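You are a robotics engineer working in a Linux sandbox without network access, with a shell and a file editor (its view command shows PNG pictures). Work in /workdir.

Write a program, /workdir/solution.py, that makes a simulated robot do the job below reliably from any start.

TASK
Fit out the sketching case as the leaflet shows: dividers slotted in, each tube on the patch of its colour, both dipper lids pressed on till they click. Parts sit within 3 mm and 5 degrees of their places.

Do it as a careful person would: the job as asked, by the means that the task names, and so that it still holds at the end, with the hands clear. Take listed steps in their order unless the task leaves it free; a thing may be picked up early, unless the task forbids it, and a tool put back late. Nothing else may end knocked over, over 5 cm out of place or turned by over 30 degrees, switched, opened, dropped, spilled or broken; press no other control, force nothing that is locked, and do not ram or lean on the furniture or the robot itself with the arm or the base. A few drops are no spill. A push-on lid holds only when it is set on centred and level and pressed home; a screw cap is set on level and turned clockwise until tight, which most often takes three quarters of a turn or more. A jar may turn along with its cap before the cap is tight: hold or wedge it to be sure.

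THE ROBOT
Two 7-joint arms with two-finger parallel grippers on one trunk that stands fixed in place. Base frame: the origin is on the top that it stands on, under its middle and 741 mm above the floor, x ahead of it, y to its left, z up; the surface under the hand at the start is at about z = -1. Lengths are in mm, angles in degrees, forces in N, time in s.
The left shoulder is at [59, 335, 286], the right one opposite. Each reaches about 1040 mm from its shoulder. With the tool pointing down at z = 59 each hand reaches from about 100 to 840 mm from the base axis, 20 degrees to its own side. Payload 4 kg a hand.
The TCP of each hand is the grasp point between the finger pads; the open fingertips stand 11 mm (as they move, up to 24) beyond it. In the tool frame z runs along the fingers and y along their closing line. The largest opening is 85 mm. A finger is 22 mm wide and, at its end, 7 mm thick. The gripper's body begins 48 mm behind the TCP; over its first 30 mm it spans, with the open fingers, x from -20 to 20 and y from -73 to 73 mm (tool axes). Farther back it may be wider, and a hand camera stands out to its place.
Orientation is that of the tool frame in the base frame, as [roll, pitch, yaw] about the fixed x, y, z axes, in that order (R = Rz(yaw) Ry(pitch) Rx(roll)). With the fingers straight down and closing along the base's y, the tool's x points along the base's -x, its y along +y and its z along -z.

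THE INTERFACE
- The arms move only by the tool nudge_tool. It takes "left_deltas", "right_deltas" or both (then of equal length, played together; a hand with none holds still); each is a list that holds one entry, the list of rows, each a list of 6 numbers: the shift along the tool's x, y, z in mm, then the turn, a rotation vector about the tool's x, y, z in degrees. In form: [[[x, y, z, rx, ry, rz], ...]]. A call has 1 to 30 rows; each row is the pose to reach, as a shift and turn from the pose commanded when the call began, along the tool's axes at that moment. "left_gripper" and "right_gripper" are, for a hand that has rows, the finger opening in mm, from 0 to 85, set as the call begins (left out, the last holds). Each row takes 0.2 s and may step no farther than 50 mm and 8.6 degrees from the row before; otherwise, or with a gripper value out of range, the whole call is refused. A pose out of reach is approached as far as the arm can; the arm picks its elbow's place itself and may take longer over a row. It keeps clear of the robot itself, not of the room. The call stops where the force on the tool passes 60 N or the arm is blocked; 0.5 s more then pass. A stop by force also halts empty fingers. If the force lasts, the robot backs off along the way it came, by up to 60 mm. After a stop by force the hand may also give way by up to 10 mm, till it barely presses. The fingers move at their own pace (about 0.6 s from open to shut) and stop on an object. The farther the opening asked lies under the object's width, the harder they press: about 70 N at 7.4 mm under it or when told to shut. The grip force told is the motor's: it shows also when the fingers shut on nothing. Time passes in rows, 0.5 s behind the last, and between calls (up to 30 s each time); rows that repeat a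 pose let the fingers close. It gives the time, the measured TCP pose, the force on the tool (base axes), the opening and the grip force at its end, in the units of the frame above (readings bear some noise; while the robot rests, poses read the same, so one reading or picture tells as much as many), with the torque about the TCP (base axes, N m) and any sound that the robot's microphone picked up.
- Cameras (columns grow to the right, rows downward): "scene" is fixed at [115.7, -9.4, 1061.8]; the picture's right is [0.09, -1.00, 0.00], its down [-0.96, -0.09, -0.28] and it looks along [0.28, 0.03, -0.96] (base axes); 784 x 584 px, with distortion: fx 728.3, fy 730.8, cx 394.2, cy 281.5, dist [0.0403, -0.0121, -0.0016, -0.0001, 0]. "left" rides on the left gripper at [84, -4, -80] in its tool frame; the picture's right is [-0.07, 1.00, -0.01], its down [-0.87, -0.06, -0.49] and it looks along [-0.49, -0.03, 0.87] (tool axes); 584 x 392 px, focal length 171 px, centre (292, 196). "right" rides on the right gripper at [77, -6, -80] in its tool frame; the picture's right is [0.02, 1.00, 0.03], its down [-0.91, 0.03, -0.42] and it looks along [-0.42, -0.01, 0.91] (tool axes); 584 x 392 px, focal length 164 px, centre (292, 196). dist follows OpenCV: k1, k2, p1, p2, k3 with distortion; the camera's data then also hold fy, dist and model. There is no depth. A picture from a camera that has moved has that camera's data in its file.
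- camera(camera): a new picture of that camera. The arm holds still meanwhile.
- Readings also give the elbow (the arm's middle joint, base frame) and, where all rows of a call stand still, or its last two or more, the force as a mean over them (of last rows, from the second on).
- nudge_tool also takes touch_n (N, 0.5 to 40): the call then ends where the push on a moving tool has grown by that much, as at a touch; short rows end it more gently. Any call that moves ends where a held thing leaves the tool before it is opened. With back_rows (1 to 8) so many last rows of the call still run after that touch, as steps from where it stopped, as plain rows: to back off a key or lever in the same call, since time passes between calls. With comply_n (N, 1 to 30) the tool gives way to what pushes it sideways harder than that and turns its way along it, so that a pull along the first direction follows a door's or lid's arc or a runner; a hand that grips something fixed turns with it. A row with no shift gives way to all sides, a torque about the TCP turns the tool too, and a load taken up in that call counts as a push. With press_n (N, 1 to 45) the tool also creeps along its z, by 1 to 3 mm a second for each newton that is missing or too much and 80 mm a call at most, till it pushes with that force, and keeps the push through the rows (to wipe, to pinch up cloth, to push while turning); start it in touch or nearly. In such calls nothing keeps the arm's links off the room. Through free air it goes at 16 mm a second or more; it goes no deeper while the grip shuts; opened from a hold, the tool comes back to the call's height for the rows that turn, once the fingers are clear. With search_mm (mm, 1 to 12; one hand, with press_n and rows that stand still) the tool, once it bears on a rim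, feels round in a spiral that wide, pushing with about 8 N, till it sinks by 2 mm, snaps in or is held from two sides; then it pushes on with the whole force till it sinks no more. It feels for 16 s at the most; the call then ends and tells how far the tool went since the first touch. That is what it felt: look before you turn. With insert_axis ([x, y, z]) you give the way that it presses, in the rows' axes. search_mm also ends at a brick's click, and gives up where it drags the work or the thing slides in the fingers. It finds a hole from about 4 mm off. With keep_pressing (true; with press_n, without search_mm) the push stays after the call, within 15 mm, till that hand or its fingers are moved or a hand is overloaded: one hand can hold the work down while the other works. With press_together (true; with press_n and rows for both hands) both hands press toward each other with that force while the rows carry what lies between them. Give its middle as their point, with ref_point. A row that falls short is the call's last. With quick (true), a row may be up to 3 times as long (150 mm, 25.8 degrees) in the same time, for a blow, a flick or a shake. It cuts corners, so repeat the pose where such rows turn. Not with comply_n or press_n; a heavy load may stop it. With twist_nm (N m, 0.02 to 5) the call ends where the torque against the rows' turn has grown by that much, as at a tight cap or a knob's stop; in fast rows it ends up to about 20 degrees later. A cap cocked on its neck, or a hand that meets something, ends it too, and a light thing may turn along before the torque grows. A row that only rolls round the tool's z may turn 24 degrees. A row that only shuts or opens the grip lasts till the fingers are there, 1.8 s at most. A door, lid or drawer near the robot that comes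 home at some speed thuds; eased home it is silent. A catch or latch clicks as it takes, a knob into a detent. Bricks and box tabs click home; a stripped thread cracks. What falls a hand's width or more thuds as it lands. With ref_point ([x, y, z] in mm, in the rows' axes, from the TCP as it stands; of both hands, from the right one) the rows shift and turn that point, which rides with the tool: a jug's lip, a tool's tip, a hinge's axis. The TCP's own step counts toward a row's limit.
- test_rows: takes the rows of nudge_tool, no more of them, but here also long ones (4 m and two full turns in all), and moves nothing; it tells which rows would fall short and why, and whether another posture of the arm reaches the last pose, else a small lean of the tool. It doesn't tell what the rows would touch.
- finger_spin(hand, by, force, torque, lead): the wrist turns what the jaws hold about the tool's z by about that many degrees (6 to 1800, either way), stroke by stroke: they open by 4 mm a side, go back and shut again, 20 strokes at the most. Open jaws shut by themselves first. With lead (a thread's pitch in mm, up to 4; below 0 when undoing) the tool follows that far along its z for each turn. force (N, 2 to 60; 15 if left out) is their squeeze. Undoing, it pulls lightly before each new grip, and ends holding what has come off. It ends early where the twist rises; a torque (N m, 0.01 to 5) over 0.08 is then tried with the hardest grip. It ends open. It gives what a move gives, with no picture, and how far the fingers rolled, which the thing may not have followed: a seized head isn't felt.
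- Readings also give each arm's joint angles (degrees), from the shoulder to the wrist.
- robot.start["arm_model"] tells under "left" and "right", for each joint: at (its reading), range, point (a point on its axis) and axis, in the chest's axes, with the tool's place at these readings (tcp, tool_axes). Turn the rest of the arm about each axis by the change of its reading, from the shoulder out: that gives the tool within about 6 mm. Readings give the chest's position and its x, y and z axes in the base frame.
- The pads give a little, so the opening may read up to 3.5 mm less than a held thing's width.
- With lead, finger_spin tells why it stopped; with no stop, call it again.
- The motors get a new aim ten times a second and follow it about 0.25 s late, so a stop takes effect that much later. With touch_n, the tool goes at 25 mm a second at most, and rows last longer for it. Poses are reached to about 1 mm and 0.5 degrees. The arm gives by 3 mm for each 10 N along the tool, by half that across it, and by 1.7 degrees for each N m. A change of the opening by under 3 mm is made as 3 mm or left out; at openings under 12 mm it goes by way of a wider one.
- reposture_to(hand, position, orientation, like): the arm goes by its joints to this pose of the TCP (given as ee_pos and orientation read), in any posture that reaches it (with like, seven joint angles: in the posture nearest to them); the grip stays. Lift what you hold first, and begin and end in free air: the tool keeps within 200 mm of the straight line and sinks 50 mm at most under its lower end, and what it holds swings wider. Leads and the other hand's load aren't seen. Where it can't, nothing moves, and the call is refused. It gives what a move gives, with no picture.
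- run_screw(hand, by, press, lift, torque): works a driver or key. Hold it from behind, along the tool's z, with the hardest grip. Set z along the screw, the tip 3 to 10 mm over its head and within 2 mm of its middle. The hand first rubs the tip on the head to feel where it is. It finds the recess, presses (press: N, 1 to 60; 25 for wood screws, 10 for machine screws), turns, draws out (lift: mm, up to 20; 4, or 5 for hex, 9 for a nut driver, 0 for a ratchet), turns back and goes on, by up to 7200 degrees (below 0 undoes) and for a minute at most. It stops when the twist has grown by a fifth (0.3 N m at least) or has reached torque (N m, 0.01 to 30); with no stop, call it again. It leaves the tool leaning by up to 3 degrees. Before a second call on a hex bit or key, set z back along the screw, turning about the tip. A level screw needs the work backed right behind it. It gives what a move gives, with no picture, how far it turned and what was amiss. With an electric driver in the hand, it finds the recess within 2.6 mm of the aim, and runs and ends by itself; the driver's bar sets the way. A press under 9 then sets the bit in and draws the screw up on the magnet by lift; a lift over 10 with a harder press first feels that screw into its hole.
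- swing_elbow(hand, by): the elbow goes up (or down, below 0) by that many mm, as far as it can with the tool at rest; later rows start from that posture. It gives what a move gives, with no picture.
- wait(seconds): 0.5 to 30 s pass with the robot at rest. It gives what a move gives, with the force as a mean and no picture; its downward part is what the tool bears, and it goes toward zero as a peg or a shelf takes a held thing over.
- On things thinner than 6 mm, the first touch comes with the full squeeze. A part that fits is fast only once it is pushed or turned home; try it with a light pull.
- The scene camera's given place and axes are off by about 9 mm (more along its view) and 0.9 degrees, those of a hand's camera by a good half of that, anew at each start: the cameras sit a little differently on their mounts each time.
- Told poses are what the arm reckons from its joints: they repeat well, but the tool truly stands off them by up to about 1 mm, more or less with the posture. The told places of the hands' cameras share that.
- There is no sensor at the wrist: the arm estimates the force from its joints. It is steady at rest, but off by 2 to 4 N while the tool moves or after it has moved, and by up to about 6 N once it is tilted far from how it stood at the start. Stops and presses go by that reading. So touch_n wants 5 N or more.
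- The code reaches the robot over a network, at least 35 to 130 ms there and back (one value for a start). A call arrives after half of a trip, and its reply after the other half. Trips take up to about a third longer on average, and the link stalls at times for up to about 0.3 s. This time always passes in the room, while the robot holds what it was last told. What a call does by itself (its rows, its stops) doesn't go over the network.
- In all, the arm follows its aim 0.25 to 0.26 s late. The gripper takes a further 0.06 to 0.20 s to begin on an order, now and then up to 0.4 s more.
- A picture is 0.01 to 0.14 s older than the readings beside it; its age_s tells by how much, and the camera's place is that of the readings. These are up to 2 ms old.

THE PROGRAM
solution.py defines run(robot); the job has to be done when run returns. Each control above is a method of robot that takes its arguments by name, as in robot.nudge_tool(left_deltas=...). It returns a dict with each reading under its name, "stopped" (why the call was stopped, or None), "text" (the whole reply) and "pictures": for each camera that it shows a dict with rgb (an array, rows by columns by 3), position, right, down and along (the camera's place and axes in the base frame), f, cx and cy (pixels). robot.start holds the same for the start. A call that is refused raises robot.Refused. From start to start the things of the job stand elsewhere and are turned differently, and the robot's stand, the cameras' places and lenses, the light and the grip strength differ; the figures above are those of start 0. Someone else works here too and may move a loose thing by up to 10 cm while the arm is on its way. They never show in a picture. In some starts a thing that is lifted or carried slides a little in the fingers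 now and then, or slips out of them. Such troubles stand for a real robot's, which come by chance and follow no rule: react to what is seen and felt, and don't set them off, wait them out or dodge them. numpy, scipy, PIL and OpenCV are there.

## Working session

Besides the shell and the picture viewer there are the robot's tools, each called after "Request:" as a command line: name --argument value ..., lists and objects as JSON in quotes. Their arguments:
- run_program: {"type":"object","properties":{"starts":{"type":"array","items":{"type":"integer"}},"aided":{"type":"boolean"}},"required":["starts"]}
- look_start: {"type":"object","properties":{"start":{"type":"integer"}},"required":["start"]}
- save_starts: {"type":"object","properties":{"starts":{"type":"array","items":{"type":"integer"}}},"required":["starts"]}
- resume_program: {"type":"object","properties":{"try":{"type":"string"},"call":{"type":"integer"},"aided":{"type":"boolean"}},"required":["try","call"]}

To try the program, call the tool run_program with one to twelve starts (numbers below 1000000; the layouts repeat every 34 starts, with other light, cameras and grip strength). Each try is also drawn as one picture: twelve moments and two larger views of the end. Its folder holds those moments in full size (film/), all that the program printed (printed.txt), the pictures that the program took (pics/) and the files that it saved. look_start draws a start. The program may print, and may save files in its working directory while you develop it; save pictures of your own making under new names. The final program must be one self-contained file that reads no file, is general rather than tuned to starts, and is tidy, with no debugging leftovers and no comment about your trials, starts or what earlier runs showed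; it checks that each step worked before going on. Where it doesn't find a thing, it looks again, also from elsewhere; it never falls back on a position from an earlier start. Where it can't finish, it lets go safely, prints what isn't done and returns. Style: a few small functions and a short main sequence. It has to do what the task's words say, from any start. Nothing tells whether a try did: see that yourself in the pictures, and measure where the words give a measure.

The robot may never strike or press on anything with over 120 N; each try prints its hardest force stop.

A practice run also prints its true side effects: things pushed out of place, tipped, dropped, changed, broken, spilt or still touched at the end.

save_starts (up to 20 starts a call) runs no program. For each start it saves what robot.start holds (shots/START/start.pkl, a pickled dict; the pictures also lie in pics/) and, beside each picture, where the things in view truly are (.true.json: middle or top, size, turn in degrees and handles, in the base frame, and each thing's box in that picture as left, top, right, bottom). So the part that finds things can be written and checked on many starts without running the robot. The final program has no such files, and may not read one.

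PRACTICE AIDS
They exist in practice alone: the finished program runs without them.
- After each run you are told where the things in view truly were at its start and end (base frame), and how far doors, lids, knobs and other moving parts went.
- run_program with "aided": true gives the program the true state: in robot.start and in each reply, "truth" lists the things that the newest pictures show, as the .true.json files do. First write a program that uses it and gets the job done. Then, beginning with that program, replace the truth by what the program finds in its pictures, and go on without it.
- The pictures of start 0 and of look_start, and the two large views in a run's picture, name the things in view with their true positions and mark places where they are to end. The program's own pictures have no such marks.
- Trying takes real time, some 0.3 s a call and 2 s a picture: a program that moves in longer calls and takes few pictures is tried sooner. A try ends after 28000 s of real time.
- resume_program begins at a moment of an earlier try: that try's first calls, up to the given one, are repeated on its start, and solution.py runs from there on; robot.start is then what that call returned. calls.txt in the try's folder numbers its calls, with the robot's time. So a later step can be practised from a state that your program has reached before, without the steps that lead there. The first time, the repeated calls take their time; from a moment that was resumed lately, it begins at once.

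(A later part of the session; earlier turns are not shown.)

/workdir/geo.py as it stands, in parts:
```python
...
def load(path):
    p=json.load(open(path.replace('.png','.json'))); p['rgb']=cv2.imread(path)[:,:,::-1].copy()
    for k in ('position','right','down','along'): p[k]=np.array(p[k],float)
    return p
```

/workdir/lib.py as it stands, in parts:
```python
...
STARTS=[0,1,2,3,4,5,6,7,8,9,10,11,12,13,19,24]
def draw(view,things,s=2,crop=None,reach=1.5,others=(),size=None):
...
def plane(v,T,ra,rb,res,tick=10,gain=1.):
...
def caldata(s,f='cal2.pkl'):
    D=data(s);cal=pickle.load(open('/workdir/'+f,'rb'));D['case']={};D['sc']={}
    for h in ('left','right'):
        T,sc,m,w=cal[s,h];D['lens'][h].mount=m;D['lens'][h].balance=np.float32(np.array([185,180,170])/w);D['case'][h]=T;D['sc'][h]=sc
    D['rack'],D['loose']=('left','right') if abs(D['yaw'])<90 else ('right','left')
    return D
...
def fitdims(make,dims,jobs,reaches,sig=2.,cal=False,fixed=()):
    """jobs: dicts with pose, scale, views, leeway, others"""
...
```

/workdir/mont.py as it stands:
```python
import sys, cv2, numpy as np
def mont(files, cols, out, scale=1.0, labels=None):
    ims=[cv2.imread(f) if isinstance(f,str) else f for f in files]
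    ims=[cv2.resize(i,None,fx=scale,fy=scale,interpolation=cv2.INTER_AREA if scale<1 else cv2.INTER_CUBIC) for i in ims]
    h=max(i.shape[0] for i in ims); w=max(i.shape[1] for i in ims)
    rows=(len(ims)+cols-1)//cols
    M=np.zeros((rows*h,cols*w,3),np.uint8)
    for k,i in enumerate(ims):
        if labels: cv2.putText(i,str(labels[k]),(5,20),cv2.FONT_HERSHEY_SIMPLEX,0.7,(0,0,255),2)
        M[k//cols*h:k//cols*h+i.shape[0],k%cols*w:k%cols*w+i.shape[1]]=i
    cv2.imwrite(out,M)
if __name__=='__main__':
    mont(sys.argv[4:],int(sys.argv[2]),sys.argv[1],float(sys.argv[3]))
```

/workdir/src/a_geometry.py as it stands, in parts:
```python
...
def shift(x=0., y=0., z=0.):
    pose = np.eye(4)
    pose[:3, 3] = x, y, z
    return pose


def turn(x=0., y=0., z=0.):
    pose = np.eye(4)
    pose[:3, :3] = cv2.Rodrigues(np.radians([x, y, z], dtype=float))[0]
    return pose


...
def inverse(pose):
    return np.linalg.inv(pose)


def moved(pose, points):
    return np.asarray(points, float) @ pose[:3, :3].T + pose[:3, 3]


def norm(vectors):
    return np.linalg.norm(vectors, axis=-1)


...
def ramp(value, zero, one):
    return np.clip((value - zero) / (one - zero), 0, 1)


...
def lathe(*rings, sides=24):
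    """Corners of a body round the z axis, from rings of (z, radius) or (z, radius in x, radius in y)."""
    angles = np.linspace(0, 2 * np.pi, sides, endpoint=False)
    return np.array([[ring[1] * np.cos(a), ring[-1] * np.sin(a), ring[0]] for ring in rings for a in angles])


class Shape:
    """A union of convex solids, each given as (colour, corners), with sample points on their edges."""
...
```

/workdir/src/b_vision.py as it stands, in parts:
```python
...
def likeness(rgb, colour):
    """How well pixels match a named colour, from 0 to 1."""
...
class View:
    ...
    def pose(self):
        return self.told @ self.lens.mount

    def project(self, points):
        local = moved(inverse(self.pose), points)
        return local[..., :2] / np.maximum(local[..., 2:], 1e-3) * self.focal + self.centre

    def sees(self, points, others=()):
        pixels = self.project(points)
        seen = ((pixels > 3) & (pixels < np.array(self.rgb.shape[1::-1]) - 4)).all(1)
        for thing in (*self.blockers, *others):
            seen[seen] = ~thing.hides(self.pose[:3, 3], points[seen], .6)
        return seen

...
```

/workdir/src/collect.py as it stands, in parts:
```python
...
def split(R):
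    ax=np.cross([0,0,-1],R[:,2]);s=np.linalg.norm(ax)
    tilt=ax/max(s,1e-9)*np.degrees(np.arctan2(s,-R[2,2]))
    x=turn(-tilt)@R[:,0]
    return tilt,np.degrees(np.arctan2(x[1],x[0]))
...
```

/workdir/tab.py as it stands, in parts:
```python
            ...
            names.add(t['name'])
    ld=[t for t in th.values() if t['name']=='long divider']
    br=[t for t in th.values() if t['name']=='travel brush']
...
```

View /workdir/v/a.jpg

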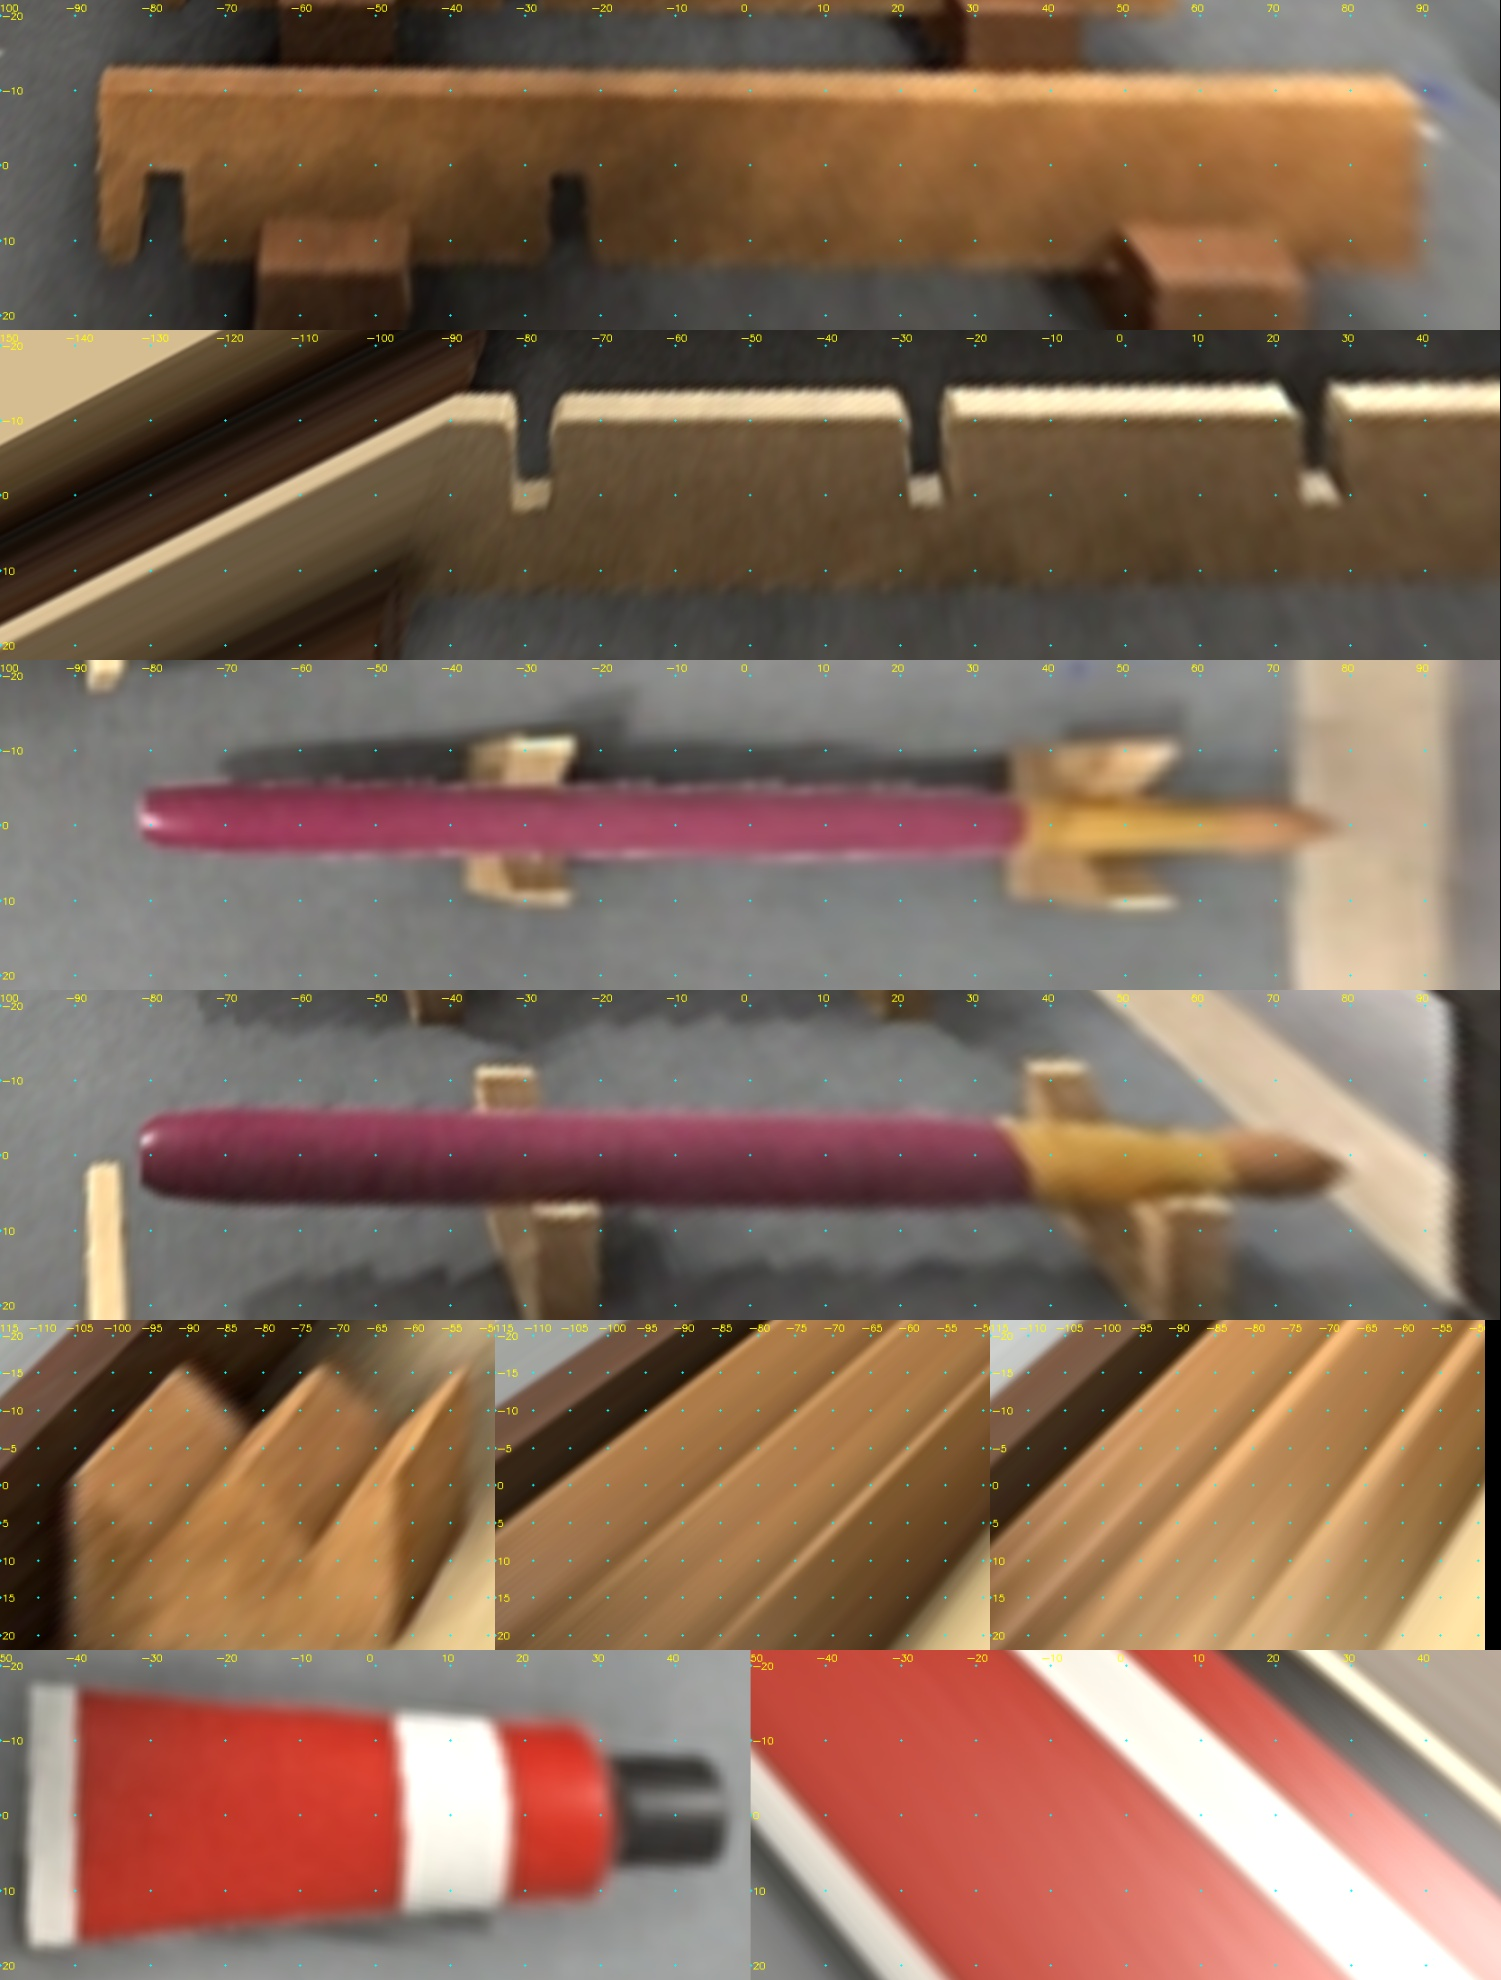

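```bash
cd /workdir && cat > t6.py <<'E'
from lib import *
def slab(outline,t): return [(x,y,z) for x,z in outline for y in (-t,t)]
def divider(col,up,notches,L,t,h,nw,nz,c,ce):
    S=[box([-L,L],[-t,t],[-up*h,up*nz])];e=[-L]+[n+s*nw for n in notches for s in (-1,1)]+[L]
    for a,b in zip(e[::2],e[1::2]):
        ca=ce if a==-L else c;cb=ce if b==L else c
        S.append(slab([(x,up*z) for x,z in [(a,nz),(b,nz),(b,h-2),(b-cb,h),(a+ca,h),(a,h-2)]],t))
    return [(col,s) for s in S]
def lie(*r): return lathe(*r,sides=16)[:,[2,0,1]]
M={'long':(lambda p,**k: divider('birch',1,p*np.array([-1.5,-.5,.5,1.5]),**k),dict(p=52.55,L=133,t=2,h=11.5,nw=2.6,nz=0,c=1.2,ce=.1)),
'short':(lambda n1,n2,**k: divider('beech',-1,[n1,n2],**k),dict(n1=-78.4,n2=-24.7,L=86.5,t=2,h=11.5,nw=2.6,nz=0,c=1.2,ce=1.2)),
'brush':(lambda a,r0,r1,r2,b,r3,r4,c,r5,d:[('maroon',lie((a,r0),(-72,r1),(15,r2),(b,r3))),('brass',lie((b+.1,r4),(c,r5))),('beech',lie((c,r5),(70,r5),(d,.3)))],dict(a=-81.5,r0=3,r1=4.5,r2=4.8,b=36,r3=4,r4=3.9,c=62,r5=3,d=81.5)),
'tube':(lambda a,w,t,b,w1,t1,c,r,d,r2,e,col='red':[('white',box([a,b-.1],[-w,w],[-t,t])),(col,lie((b,w,t),(-5,w1,t1),(c,r))),(None,lie((c+.1,r-.5),(d,r2-.2))),('black',lie((d,r2),(e,r2)))],dict(a=-46,w=17.5,t=1,b=-40,w1=15.2,t1=8.5,c=27,r=12.4,d=32,r2=7.3,e=46)),
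'dipper':(lambda r,zs,rn,h,ri,zb:[('steel',lathe((zb,r),(zs,r),(zs+2,rn))),('steel',lathe((zs+2,rn),(h,rn))),('steel',lathe((h+.05,ri),(h+.09,ri)))],dict(r=20,zs=7,rn=17.8,h=16,ri=16,zb=-16))}
J={k:[] for k in M}
for s in STARTS:
    D=caldata(s);T=D['start']['truth'];sc=np.mean(list(D['sc'].values()));things=[]
    for t in T:
        k=[k for k in M if k in t['name']]
        if not k or 'tube' in t['name'] and 'red' not in t['name']: continue
        k=k[0];h=D['rack'] if k in('long','short','brush') else D['loose'];p=np.array(t['centre'])
        vs=[v for v in D['V'] if v.hand==h and v.tag!='cal' and v.sees(p[None])[0]];vs.sort(key=lambda v:norm(v.pose[:3,3]-p));vs=vs[:6]
        if len(vs)<3: continue
        sh=Shape(M[k][0](**M[k][1]),sc);lee=[2,2,2,3,3,3]
        P=shift(*p)@turn(z=t['yaw'])
        if k=='tube': P=P@turn(z=90)@turn(y=-7)
        f=max((fit(sh,P@turn(z=a),vs,lee,(3,2,1.5)) for a in ((0,180) if k in('short','brush') else (0,))),key=lambda f:f.support)
        things.append(f);J[k].append(dict(pose=f.pose,scale=sc,views=vs,leeway=lee,f=f,all=things,truth=P,s=s))
    for v in D['V']:
        if v.tag=='cal': v.rgb=None
ims=[]
for k in M:
    for j in J[k]: j['others']=[t for t in j['all'] if t is not j['f']]
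    print(k,len(J[k]),'support',np.percentile([j['f'].support for j in J[k]],[0,10,50,100]))
    d=fitdims(*M[k],J[k],(2,1.5,1.5,1.5),fixed=('a',))
    E=np.array([j['pose'][:3,3]-j['truth'][:3,3] for j in J[k]]);print('  err',E.mean(0),E.std(0),abs(E).max(0))
    j=J[k][0];ims+=[draw(v,[j['thing']],3,70,others=j['others']) for v in j['views'][:4]]
mont(ims,4,'v/a.png')
E
time python3 t6.py
```

```text
long 32 support [0.63 0.65 0.73 0.84]
p=52.61(0.04) L=132.94(0.18) t=1.89(0.05) h=11.23(0.04) nw=2.61(0.02) nz=-0.54(0.06) c=0.91(0.04) ce=-0.07(0.16)
  err [ 0.16 -0.1   0.2 ] [0.61 0.48 0.62] [1.51 1.05 1.36]
short 64 support [0.49 0.55 0.63 0.78]
n1=-78.08(0.15) n2=-24.45(0.13) L=86.43(0.12) t=1.90(0.05) h=11.13(0.09) nw=2.75(0.06) nz=-0.61(0.11) c=1.65(0.11) ce=1.81(0.10)
  err [-0.04 -0.09  0.35] [0.77 0.46 0.67] [2.07 1.14 1.91]
brush 25 support [0.45 0.49 0.56 0.66]
a=-81.50(0.00) r0=3.38(0.07) r1=4.53(0.06) r2=4.44(0.06) b=33.65(0.19) r3=4.12(0.06) r4=4.19(0.08) c=60.65(0.06) r5=3.25(0.06) d=81.22(0.09)
  err [ 0.51 -0.1   0.07] [0.48 0.99 0.68] [1.57 1.85 1.33]
tube 16 support [0.25 0.28 0.49 0.62]
a=-46.00(0.00) w=16.95(0.24) t=0.90(0.21) b=-39.40(0.35) w1=14.99(0.09) t1=8.15(0.16) c=28.36(0.33) r=11.90(0.19) d=33.09(0.41) r2=7.20(0.06) e=46.06(0.20)
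  err [ 0.28  0.56 -3.02] [0.76 1.12 0.82] [1.65 3.86 4.02]
dipper 31 support [0.27 0.46 0.56 0.7 ]
r=20.07(0.05) zs=8.46(0.25) rn=17.72(0.08) h=15.69(0.10) ri=16.07(0.08) zb=-14.95(0.17)
  err [ 0.1   0.1  -0.07] [0.68 0.65 0.74] [1.94 1.52 1.9 ]
real	0m42.045s
user	0m41.493s
sys	0m0.565s
```

View /workdir/v/a.png

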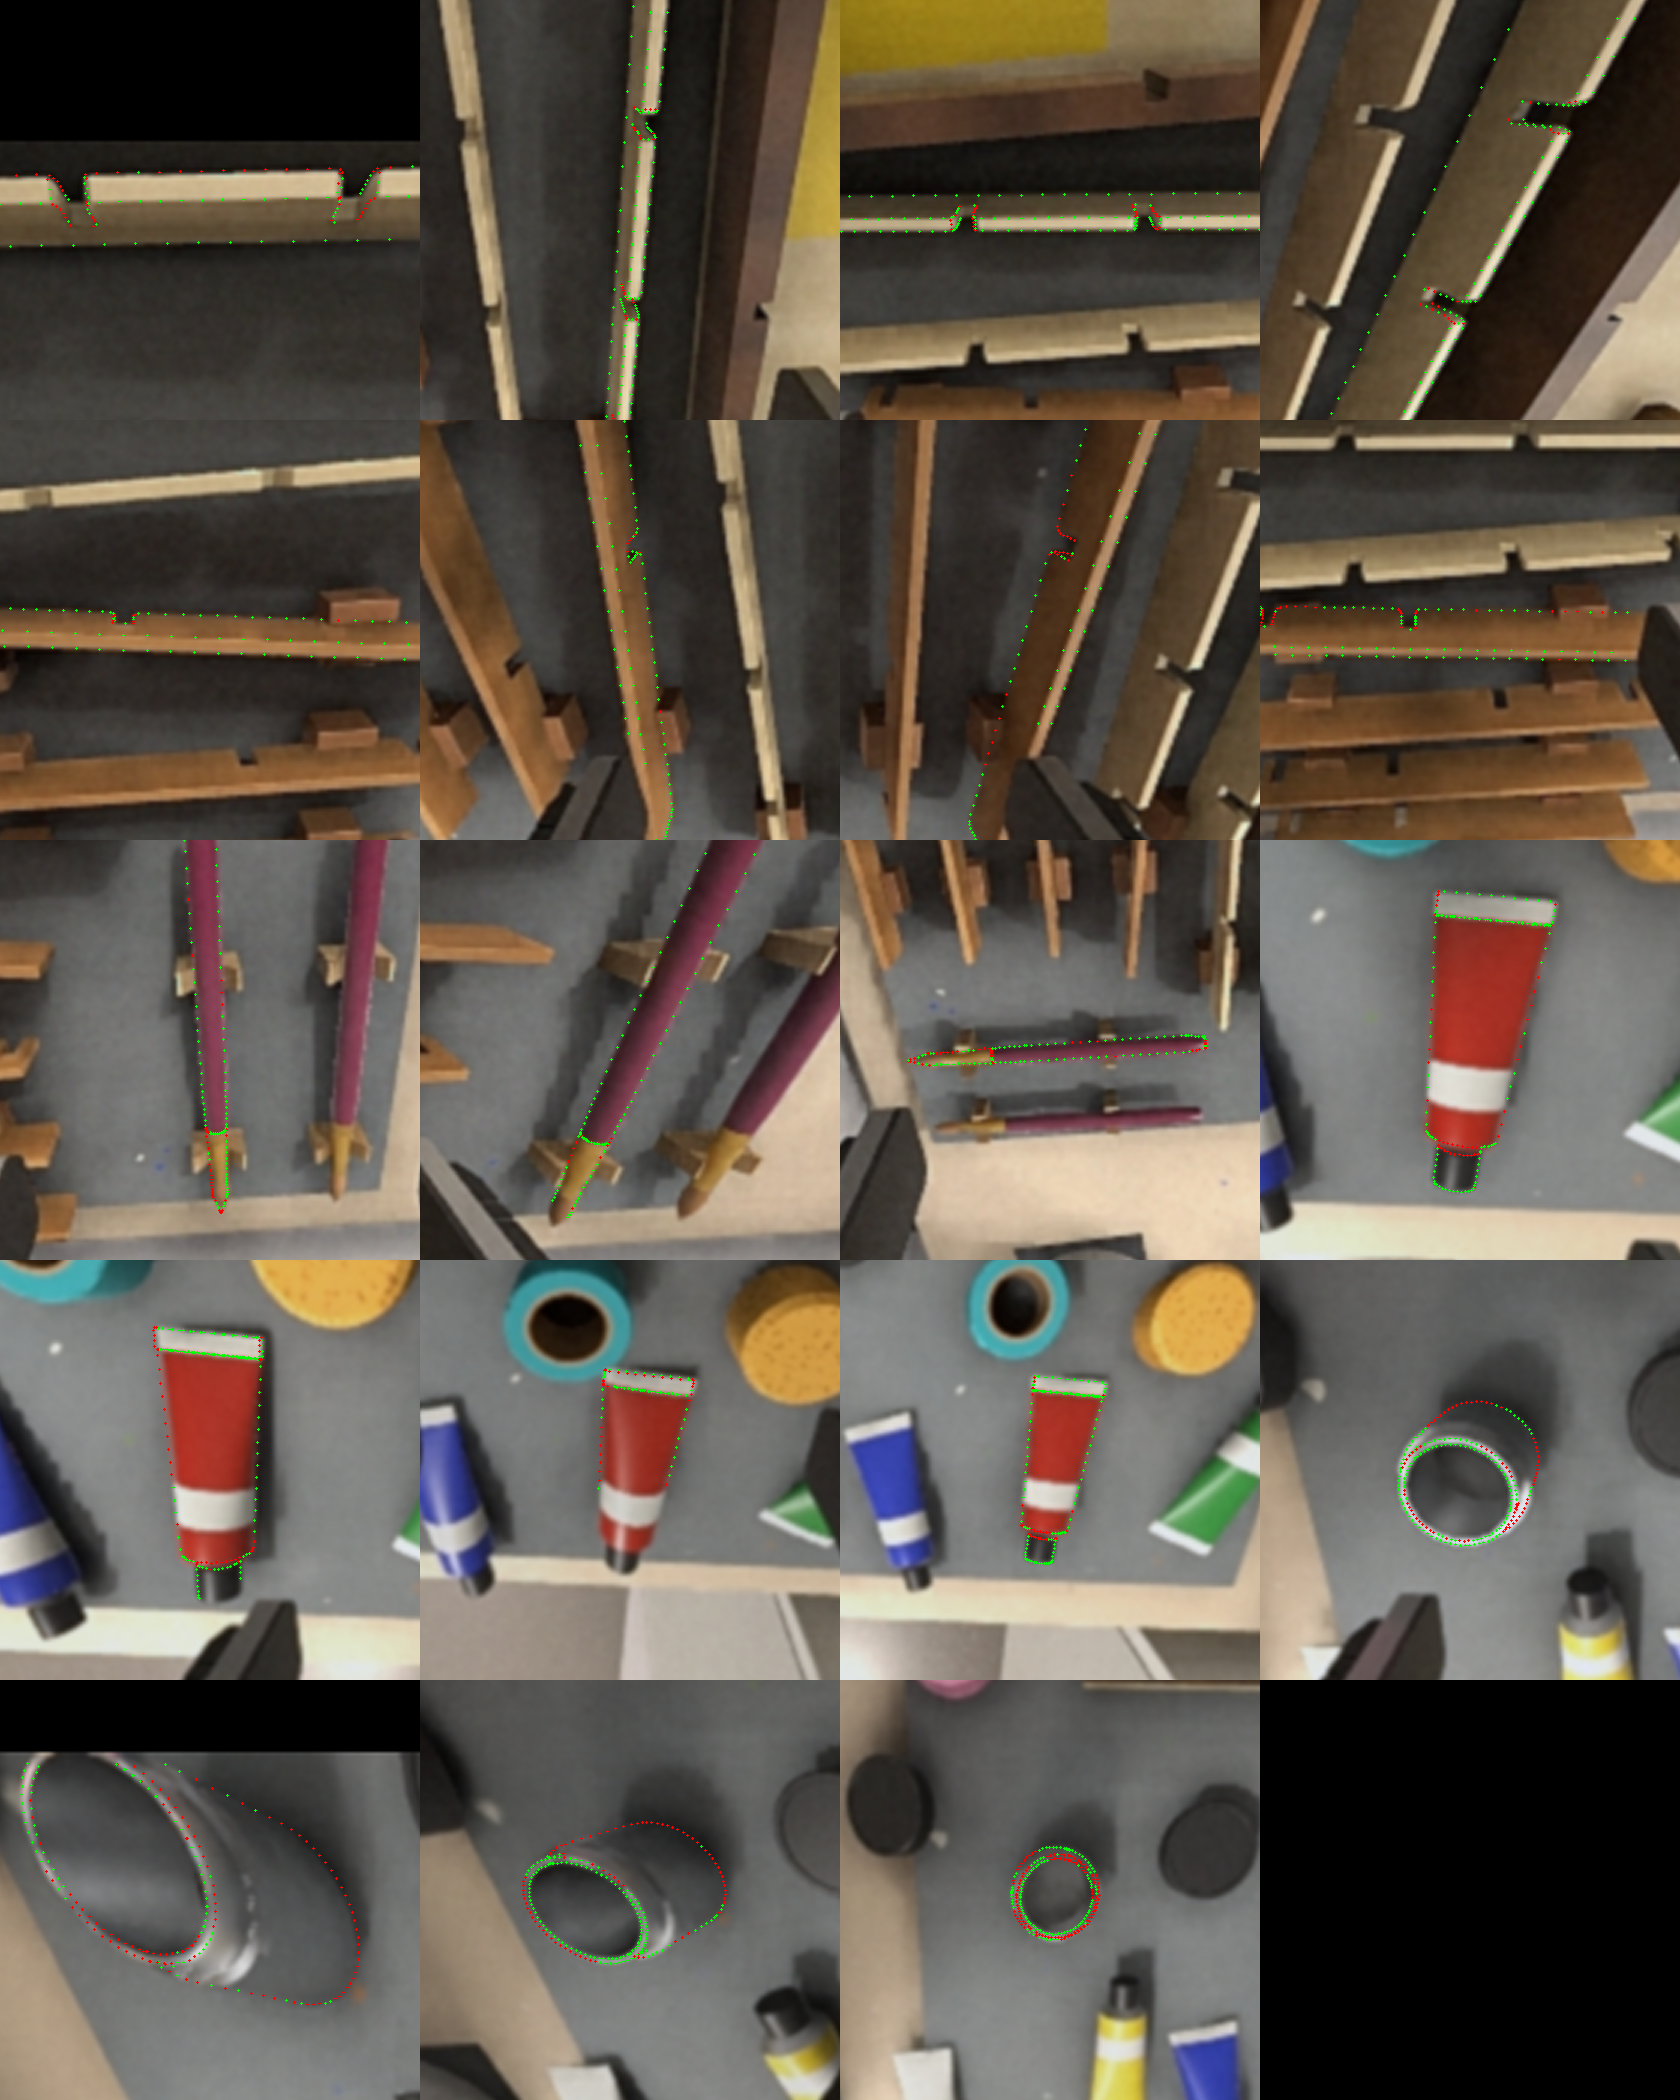

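```bash
cd /workdir && cat > src/c_parts.py <<'E'
# ---------------------------------------------------------------- the kit, at a scale of 1
# The case's frame lies in the middle of its floor, x away from the handle, y toward the yellow patch.

PAINTS = ('yellow', 'red', 'blue', 'green', 'white')
COLUMNS = 52.56 * np.array([2, 1, 0, -1, -2])
SHORT_SLOTS = 52.56 * np.array([-1.5, -.5, .5, 1.5])
LONG_SLOTS = (-52.73, .93)
TUBE_ROW, CELL_ROW, WALL_TOP, BOARD, TABLE = 55.64, -25.9, 28.57, -5.5, -17.5


def spans(half_length, gaps, half_gap):
    ends = [-half_length, *(gap + side * half_gap for gap in gaps for side in (-1, 1)), half_length]
    return list(zip(ends[::2], ends[1::2]))


def lying(*rings):
    return lathe(*rings, sides=16)[:, [2, 0, 1]]


def divider(colour, half_length, notches, side, chamfer):
    """A plate with notches in its upper (side 1) or lower (side -1) edge."""
    solids = [(colour, box([-half_length, half_length], [-1.9, 1.9], [-11.2 * side, -.55 * side]))]
    for a, b in spans(half_length, notches, 2.68):
        cut_a, cut_b = (chamfer * (side < 0 or abs(end) < half_length) for end in (a, b))
        outline = [(a, -.55), (b, -.55), (b, 9.2), (b - cut_b, 11.2), (a + cut_a, 11.2), (a, 9.2)]
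        solids.append((colour, [(x, y, side * z) for x, z in outline for y in (-1.9, 1.9)]))
    return solids


def walls():
    height = [.25, WALL_TOP]
    solids = [box(xs, [-134.28, 134.28], height) for xs in ([-118.69, -108.48], [113.2, 118.69])]
    solids += [box([108.48, 113.2], ys, height) for ys in spans(134.28, SHORT_SLOTS, 2.62)]
    for side in (-1, 1):
        solids.append(box([-118.69, 118.69], [side * 134.28, side * 139.89], height))
        solids += [box(xs, [side * 129.57, side * 134.28], height) for xs in spans(108.48, LONG_SLOTS, 2.62)]
    return [('walnut', solid) for solid in solids]


def tube(colour):
    return [(colour, lying((-39.4, 17, .9), (-5, 15, 8.2), (28.4, 11.9))),
            ('white', box([-46, -39.5], [-17, 17], [-.9, .9])),
            (None, lying((28.5, 11.4), (33, 7))), ('black', lying((33, 7.2), (46, 7.2)))]


PATCHES = [(colour, box(TUBE_ROW + np.array([-46.33, 46.33]), [y - 18.98, y + 18.98], [-.04, 0]))
           for colour, y in zip(PAINTS, COLUMNS)]
SOLIDS = {
    'long divider': divider('birch', 133, SHORT_SLOTS, 1, .85),
    'short divider': divider('beech', 86.43, (-78.08, -24.45), -1, 1.75),
    **{paint + ' tube': tube(paint) for paint in PAINTS},
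    'dipper': [('steel', lathe((-15.5, 20), (8.5, 20), (10.5, 17.7))), ('steel', lathe((10.5, 17.7), (15.7, 17.7))),
               ('steel', lathe((15.75, 16.1), (15.79, 16.1)))],
    'lid': [('black', lathe((-6.5, 20.5), (6.5, 20.5)))],
    'soap': [('pink', lathe((-12, 20.5), (10, 20.5), (12, 18.5)))],
    'tape': [('teal', lathe((-12, 21), (12, 21))), ('walnut', lathe((12.05, 12.5), (12.09, 12.5)))],
    'sponge': [('orange', lathe((-13, 21), (11, 21), (13, 19)))],
    'brush': [('maroon', lying((-81.5, 3.4), (-72, 4.55), (15, 4.5), (33.6, 4.1))),
              ('brass', lying((33.7, 4.2), (60.6, 3.25))), ('beech', lying((60.6, 3.25), (70, 3.25), (81.2, .3)))]}


class Kind:
    """One sort of part, at the kit's scale."""

    def __init__(self, name, scale):
        self.name, self.family, self.shape = name, name.split()[-1], Shape(SOLIDS[name], scale)
        self.half = self.shape.corners.max(0)
        self.round = self.family not in ('divider', 'tube', 'brush')
        tilt = turn(y=-8 if self.family == 'tube' else 0)
        self.rest = shift(z=-moved(tilt, self.shape.corners)[:, 2].min()) @ tilt


E
cat > src/d_search.py <<'E'
# ---------------------------------------------------------------- finding parts

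GRID = 1.5


def edge_field(image, noise):
    """The edges of an image as two maps (cosine and sine of twice their direction), fading out at the noise."""
    gx, gy = (cv2.Sobel(image, -1, 1 - k, k, scale=.25).reshape(*image.shape[:2], -1) for k in (0, 1))
    energy = (gx * gx + gy * gy).sum(2) + noise ** 2
    return [(gx * gx - gy * gy).sum(2) / energy, 2 * (gx * gy).sum(2) / energy]


def plan_maps(views, frame, extent, colours):
    """Edges and colours in the frame's xy plane, as a mean over the views: sharp for what lies in that plane."""
    xs, ys = np.meshgrid(*(np.arange(-half, half, GRID) for half in extent))
    points = moved(frame, np.dstack([xs, ys, 0 * xs]))
    coarse, total, weights = points[2::5, 2::5], 0, .05
    for view in views:
        rays = view.pose[:3, 3] - coarse
        weight = view.sees(coarse.reshape(-1, 3)).reshape(coarse.shape[:2]) * ramp(rays[..., 2] / norm(rays) ** 3, 2e-6, 2e-5)
        weight = cv2.resize(np.float32(weight), xs.shape[::-1])
        rgb = view.colours(view.project(points))
        total = total + weight * np.array(edge_field(rgb, 12) + [likeness(rgb, colour) for colour in colours])
        weights = weights + weight
    return points, np.float32(total / weights)


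def templates(shape, colours, attitude):
    """What the plan maps should show of a shape in that attitude, as one filter for each map."""
    half = int(norm(shape.corners).max() / GRID) + 6
    masks, edges = {colour: np.zeros((2 * half + 1,) * 2, np.float32) for colour in colours}, 0
    for colour, hull in zip(shape.colours, shape.hulls):
        if colour in masks:
            mask = np.zeros((2 * half + 1,) * 2, np.uint8)
            corners = np.int32(16 * (moved(attitude, hull.points)[:, :2] / GRID + half))
            mask = np.float32(cv2.fillConvexPoly(mask, cv2.convexHull(corners), 255, cv2.LINE_AA, 4)) / 255
            masks[colour], edges = np.maximum(masks[colour], mask), edges + np.array(edge_field(mask, .7))
    filters, area = list(edges / np.hypot(*edges).sum()), sum(mask.sum() ** .5 for mask in masks.values())
    for colour, mask in masks.items():
        ring = cv2.dilate(mask, np.ones((9, 9))) - mask
        contrast = 0 if colour == 'steel' else .7
        filters.append((mask / mask.sum() - contrast * ring / ring.sum()) * mask.sum() ** .5 / area)
    return filters


def sightings(kind, views, frame, extent, attitudes, count):
    """The likeliest poses for a part in one of the attitudes, within an area round the frame, best first."""
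    colours = sorted({colour for colour in kind.shape.colours if colour})
    focus = kind.half[2] if kind.round or kind.family == 'divider' else 0
    maps, scores = {}, []
    for attitude in attitudes:
        height = round(moved(attitude, [0, 0, focus])[2])
        if height not in maps:
            points, maps[height] = plan_maps(views, frame @ shift(z=height), extent, colours)
        scores.append(sum(cv2.filter2D(m, -1, f, borderType=cv2.BORDER_CONSTANT)
                          for m, f in zip(maps[height], templates(kind.shape, colours, attitude))))
    best, which, found = np.max(scores, 0), np.argmax(scores, 0), []
    for _ in range(count):
        peak = np.unravel_index(best.argmax(), best.shape)
        pose = frame @ shift(*moved(inverse(frame), points[peak])[:2]) @ attitudes[which[peak]]
        found.append((best[peak], pose))
        best[(abs(moved(inverse(pose), points)[..., :2]) < .6 * kind.half[:2] + 8).all(2)] = -1
    return found


E
cat >> lib.py <<'E'
def truths(s):
    import json
    out=[]
    for s2 in (s%34,s%34+34):
        for f in glob.glob(f'/workdir/shots/{s2}/pics/*.true.json'):
            d=json.load(open(f));d=d if isinstance(d,list) else d['things']
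            for t in d:
                if not any(t['name']==u['name'] and norm(np.subtract(t['centre'],u['centre']))<15 for u in out) and 'centre' in t: out.append(t)
    return out
def named(name,T): return [t for t in T if all(w in t['name'] for w in name.split()) and (name!='dipper' or 'lid' not in t['name'])]
E
cat > t7.py <<'E'
from lib import *
ims=[];res={}
for s in STARTS:
    D=caldata(s);h=D['loose'];sc=np.mean(list(D['sc'].values()));C=D['case'][h];T=truths(s)
    vs=[v for v in D['V'] if v.hand==h and v.tag in('survey',)]+[v for v in D['V'] if v.hand==h and v.tag=='low'][::2]
    F=C@shift(0,-130,0);ext=(290,320);line=[];t0=time.time()
    im=plane(vs[1],F@shift(z=5),(-290,290),(-320,320),1.3,0)
    for name in list(SOLIDS)[2:-1]:
        k=Kind(name,sc);n=2 if name in('lid','dipper') else 1
        lv=(TABLE,(TABLE+BOARD)/2,BOARD) if name=='dipper' else (TABLE,BOARD) if name in('lid','white tube') else (BOARD-3,)
        att=[shift(z=z*sc)@turn(z=a)@k.rest for z in lv for a in ((0,) if k.round else range(0,360,10))]
        S=sightings(k,vs,F,ext,att,n+2);res[s,name]=S
        tr=named(name,T)
        e=[min(norm(p[:2,3]-t['centre'][:2]) for _,p in S[:n]) for t in tr]
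        line.append('%s %s|%d%s'%(name[:3],','.join('%d'%(100*a) for a,_ in S[:n]),100*S[n][0],'!%d'%max(e) if e and max(e)>4 else ''))
        for a,p in S[:n]:
            c=(moved(inverse(F)@p,k.shape.corners)[:,:2]+ext)/1.3;cv2.polylines(im,[cv2.convexHull(np.int32(c))],True,(255,0,255),1)
    print(s,*line,'%.0fs'%(time.time()-t0));ims.append(im)
pickle.dump(res,open('sight.pkl','wb'))
mont(ims,4,'v/a.jpg',labels=STARTS)
E
time python3 t7.py
```

```text
0 yel 88|74 red 101|74 blu 90|85 gre 103|77 whi 76|76 dip 149,146|132 lid 141,127|94 soa 154|85 tap 133|61 spo 158|95 13s
1 yel 97|74 red 97|74 blu 92|86 gre 76|76!11 whi 122|72 dip 158,149|147 lid 116,116|79 soa 164|84 tap 60|59 spo 163|83 14s
2 yel 91|64!4 red 71|68!418 blu 93|84 gre 96|76 whi 103|71 dip 158,149|132 lid 114,112|92 soa 165|84 tap 126|63 spo 163|87 14s
3 yel 94|69 red 90|75 blu 101|81 gre 89|75 whi 107|81 dip 155,152|141 lid 111,110|91 soa 105|89 tap 131|59 spo 165|99 14s
4 yel 102|73 red 111|71 blu 98|78!4 gre 102|73 whi 107|76 dip 155,153|143 lid 113,97|84 soa 127|83 tap 124|57 spo 160|89 14s
5 yel 104|64!4 red 87|72!4 blu 98|81!5 gre 97|74 whi 101|75!5 dip 159,148|139!4 lid 115,107|106 soa 118|76 tap 87|59 spo 158|85 15s
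6 yel 94|68 red 100|75 blu 85|83 gre 95|73 whi 98|72!9 dip 155,139|129!80 lid 127,120|117 soa 163|86 tap 129|55 spo 92|83!319 14s
7 yel 99|69 red 92|70!8 blu 79|73!450 gre 100|70 whi 94|73 dip 160,151|139 lid 106,102|87 soa 155|81 tap 116|59 spo 166|90 13s
8 yel 110|63 red 74|70!145 blu 90|76 gre 91|74 whi 88|79 dip 159,153|132 lid 127,114|99 soa 160|77 tap 108|60 spo 163|83 13s
9 yel 97|71 red 104|71 blu 79|71!445 gre 98|71 whi 99|77 dip 152,150|127 lid 146,135|75 soa 161|81 tap 123|61 spo 162|93 13s
10 yel 96|72 red 73|72!456 blu 81|74!431 gre 102|76 whi 117|71 dip 155,155|132 lid 128,104|100 soa 155|83 tap 125|61 spo 165|94 13s
11 yel 92|72 red 105|67 blu 92|75 gre 101|72!6 whi 116|68 dip 158,150|139 lid 122,87|83 soa 124|86 tap 127|64 spo 165|100 13s
12 yel 108|67 red 91|76 blu 85|76!463 gre 103|76 whi 98|75 dip 151,149|148!279 lid 130,100|93 soa 160|83 tap 125|57 spo 161|93 12s
13 yel 85|69 red 79|72 blu 100|85 gre 101|73 whi 104|73!4 dip 156,153|132 lid 137,121|80 soa 155|72 tap 57|54 spo 137|80 13s
19 yel 104|76 red 81|76!5 blu 113|84 gre 107|76 whi 121|74 dip 150,143|138 lid 136,122|110 soa 154|81 tap 123|56 spo 162|93 13s
24 yel 89|74 red 92|74 blu 96|87 gre 95|77 whi 125|70 dip 155,142|130!109 lid 142,114|81 soa 158|81 tap 124|54 spo 142|90!4 13s
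real	3m35.410s
user	3m34.689s
sys	0m2.398s
```

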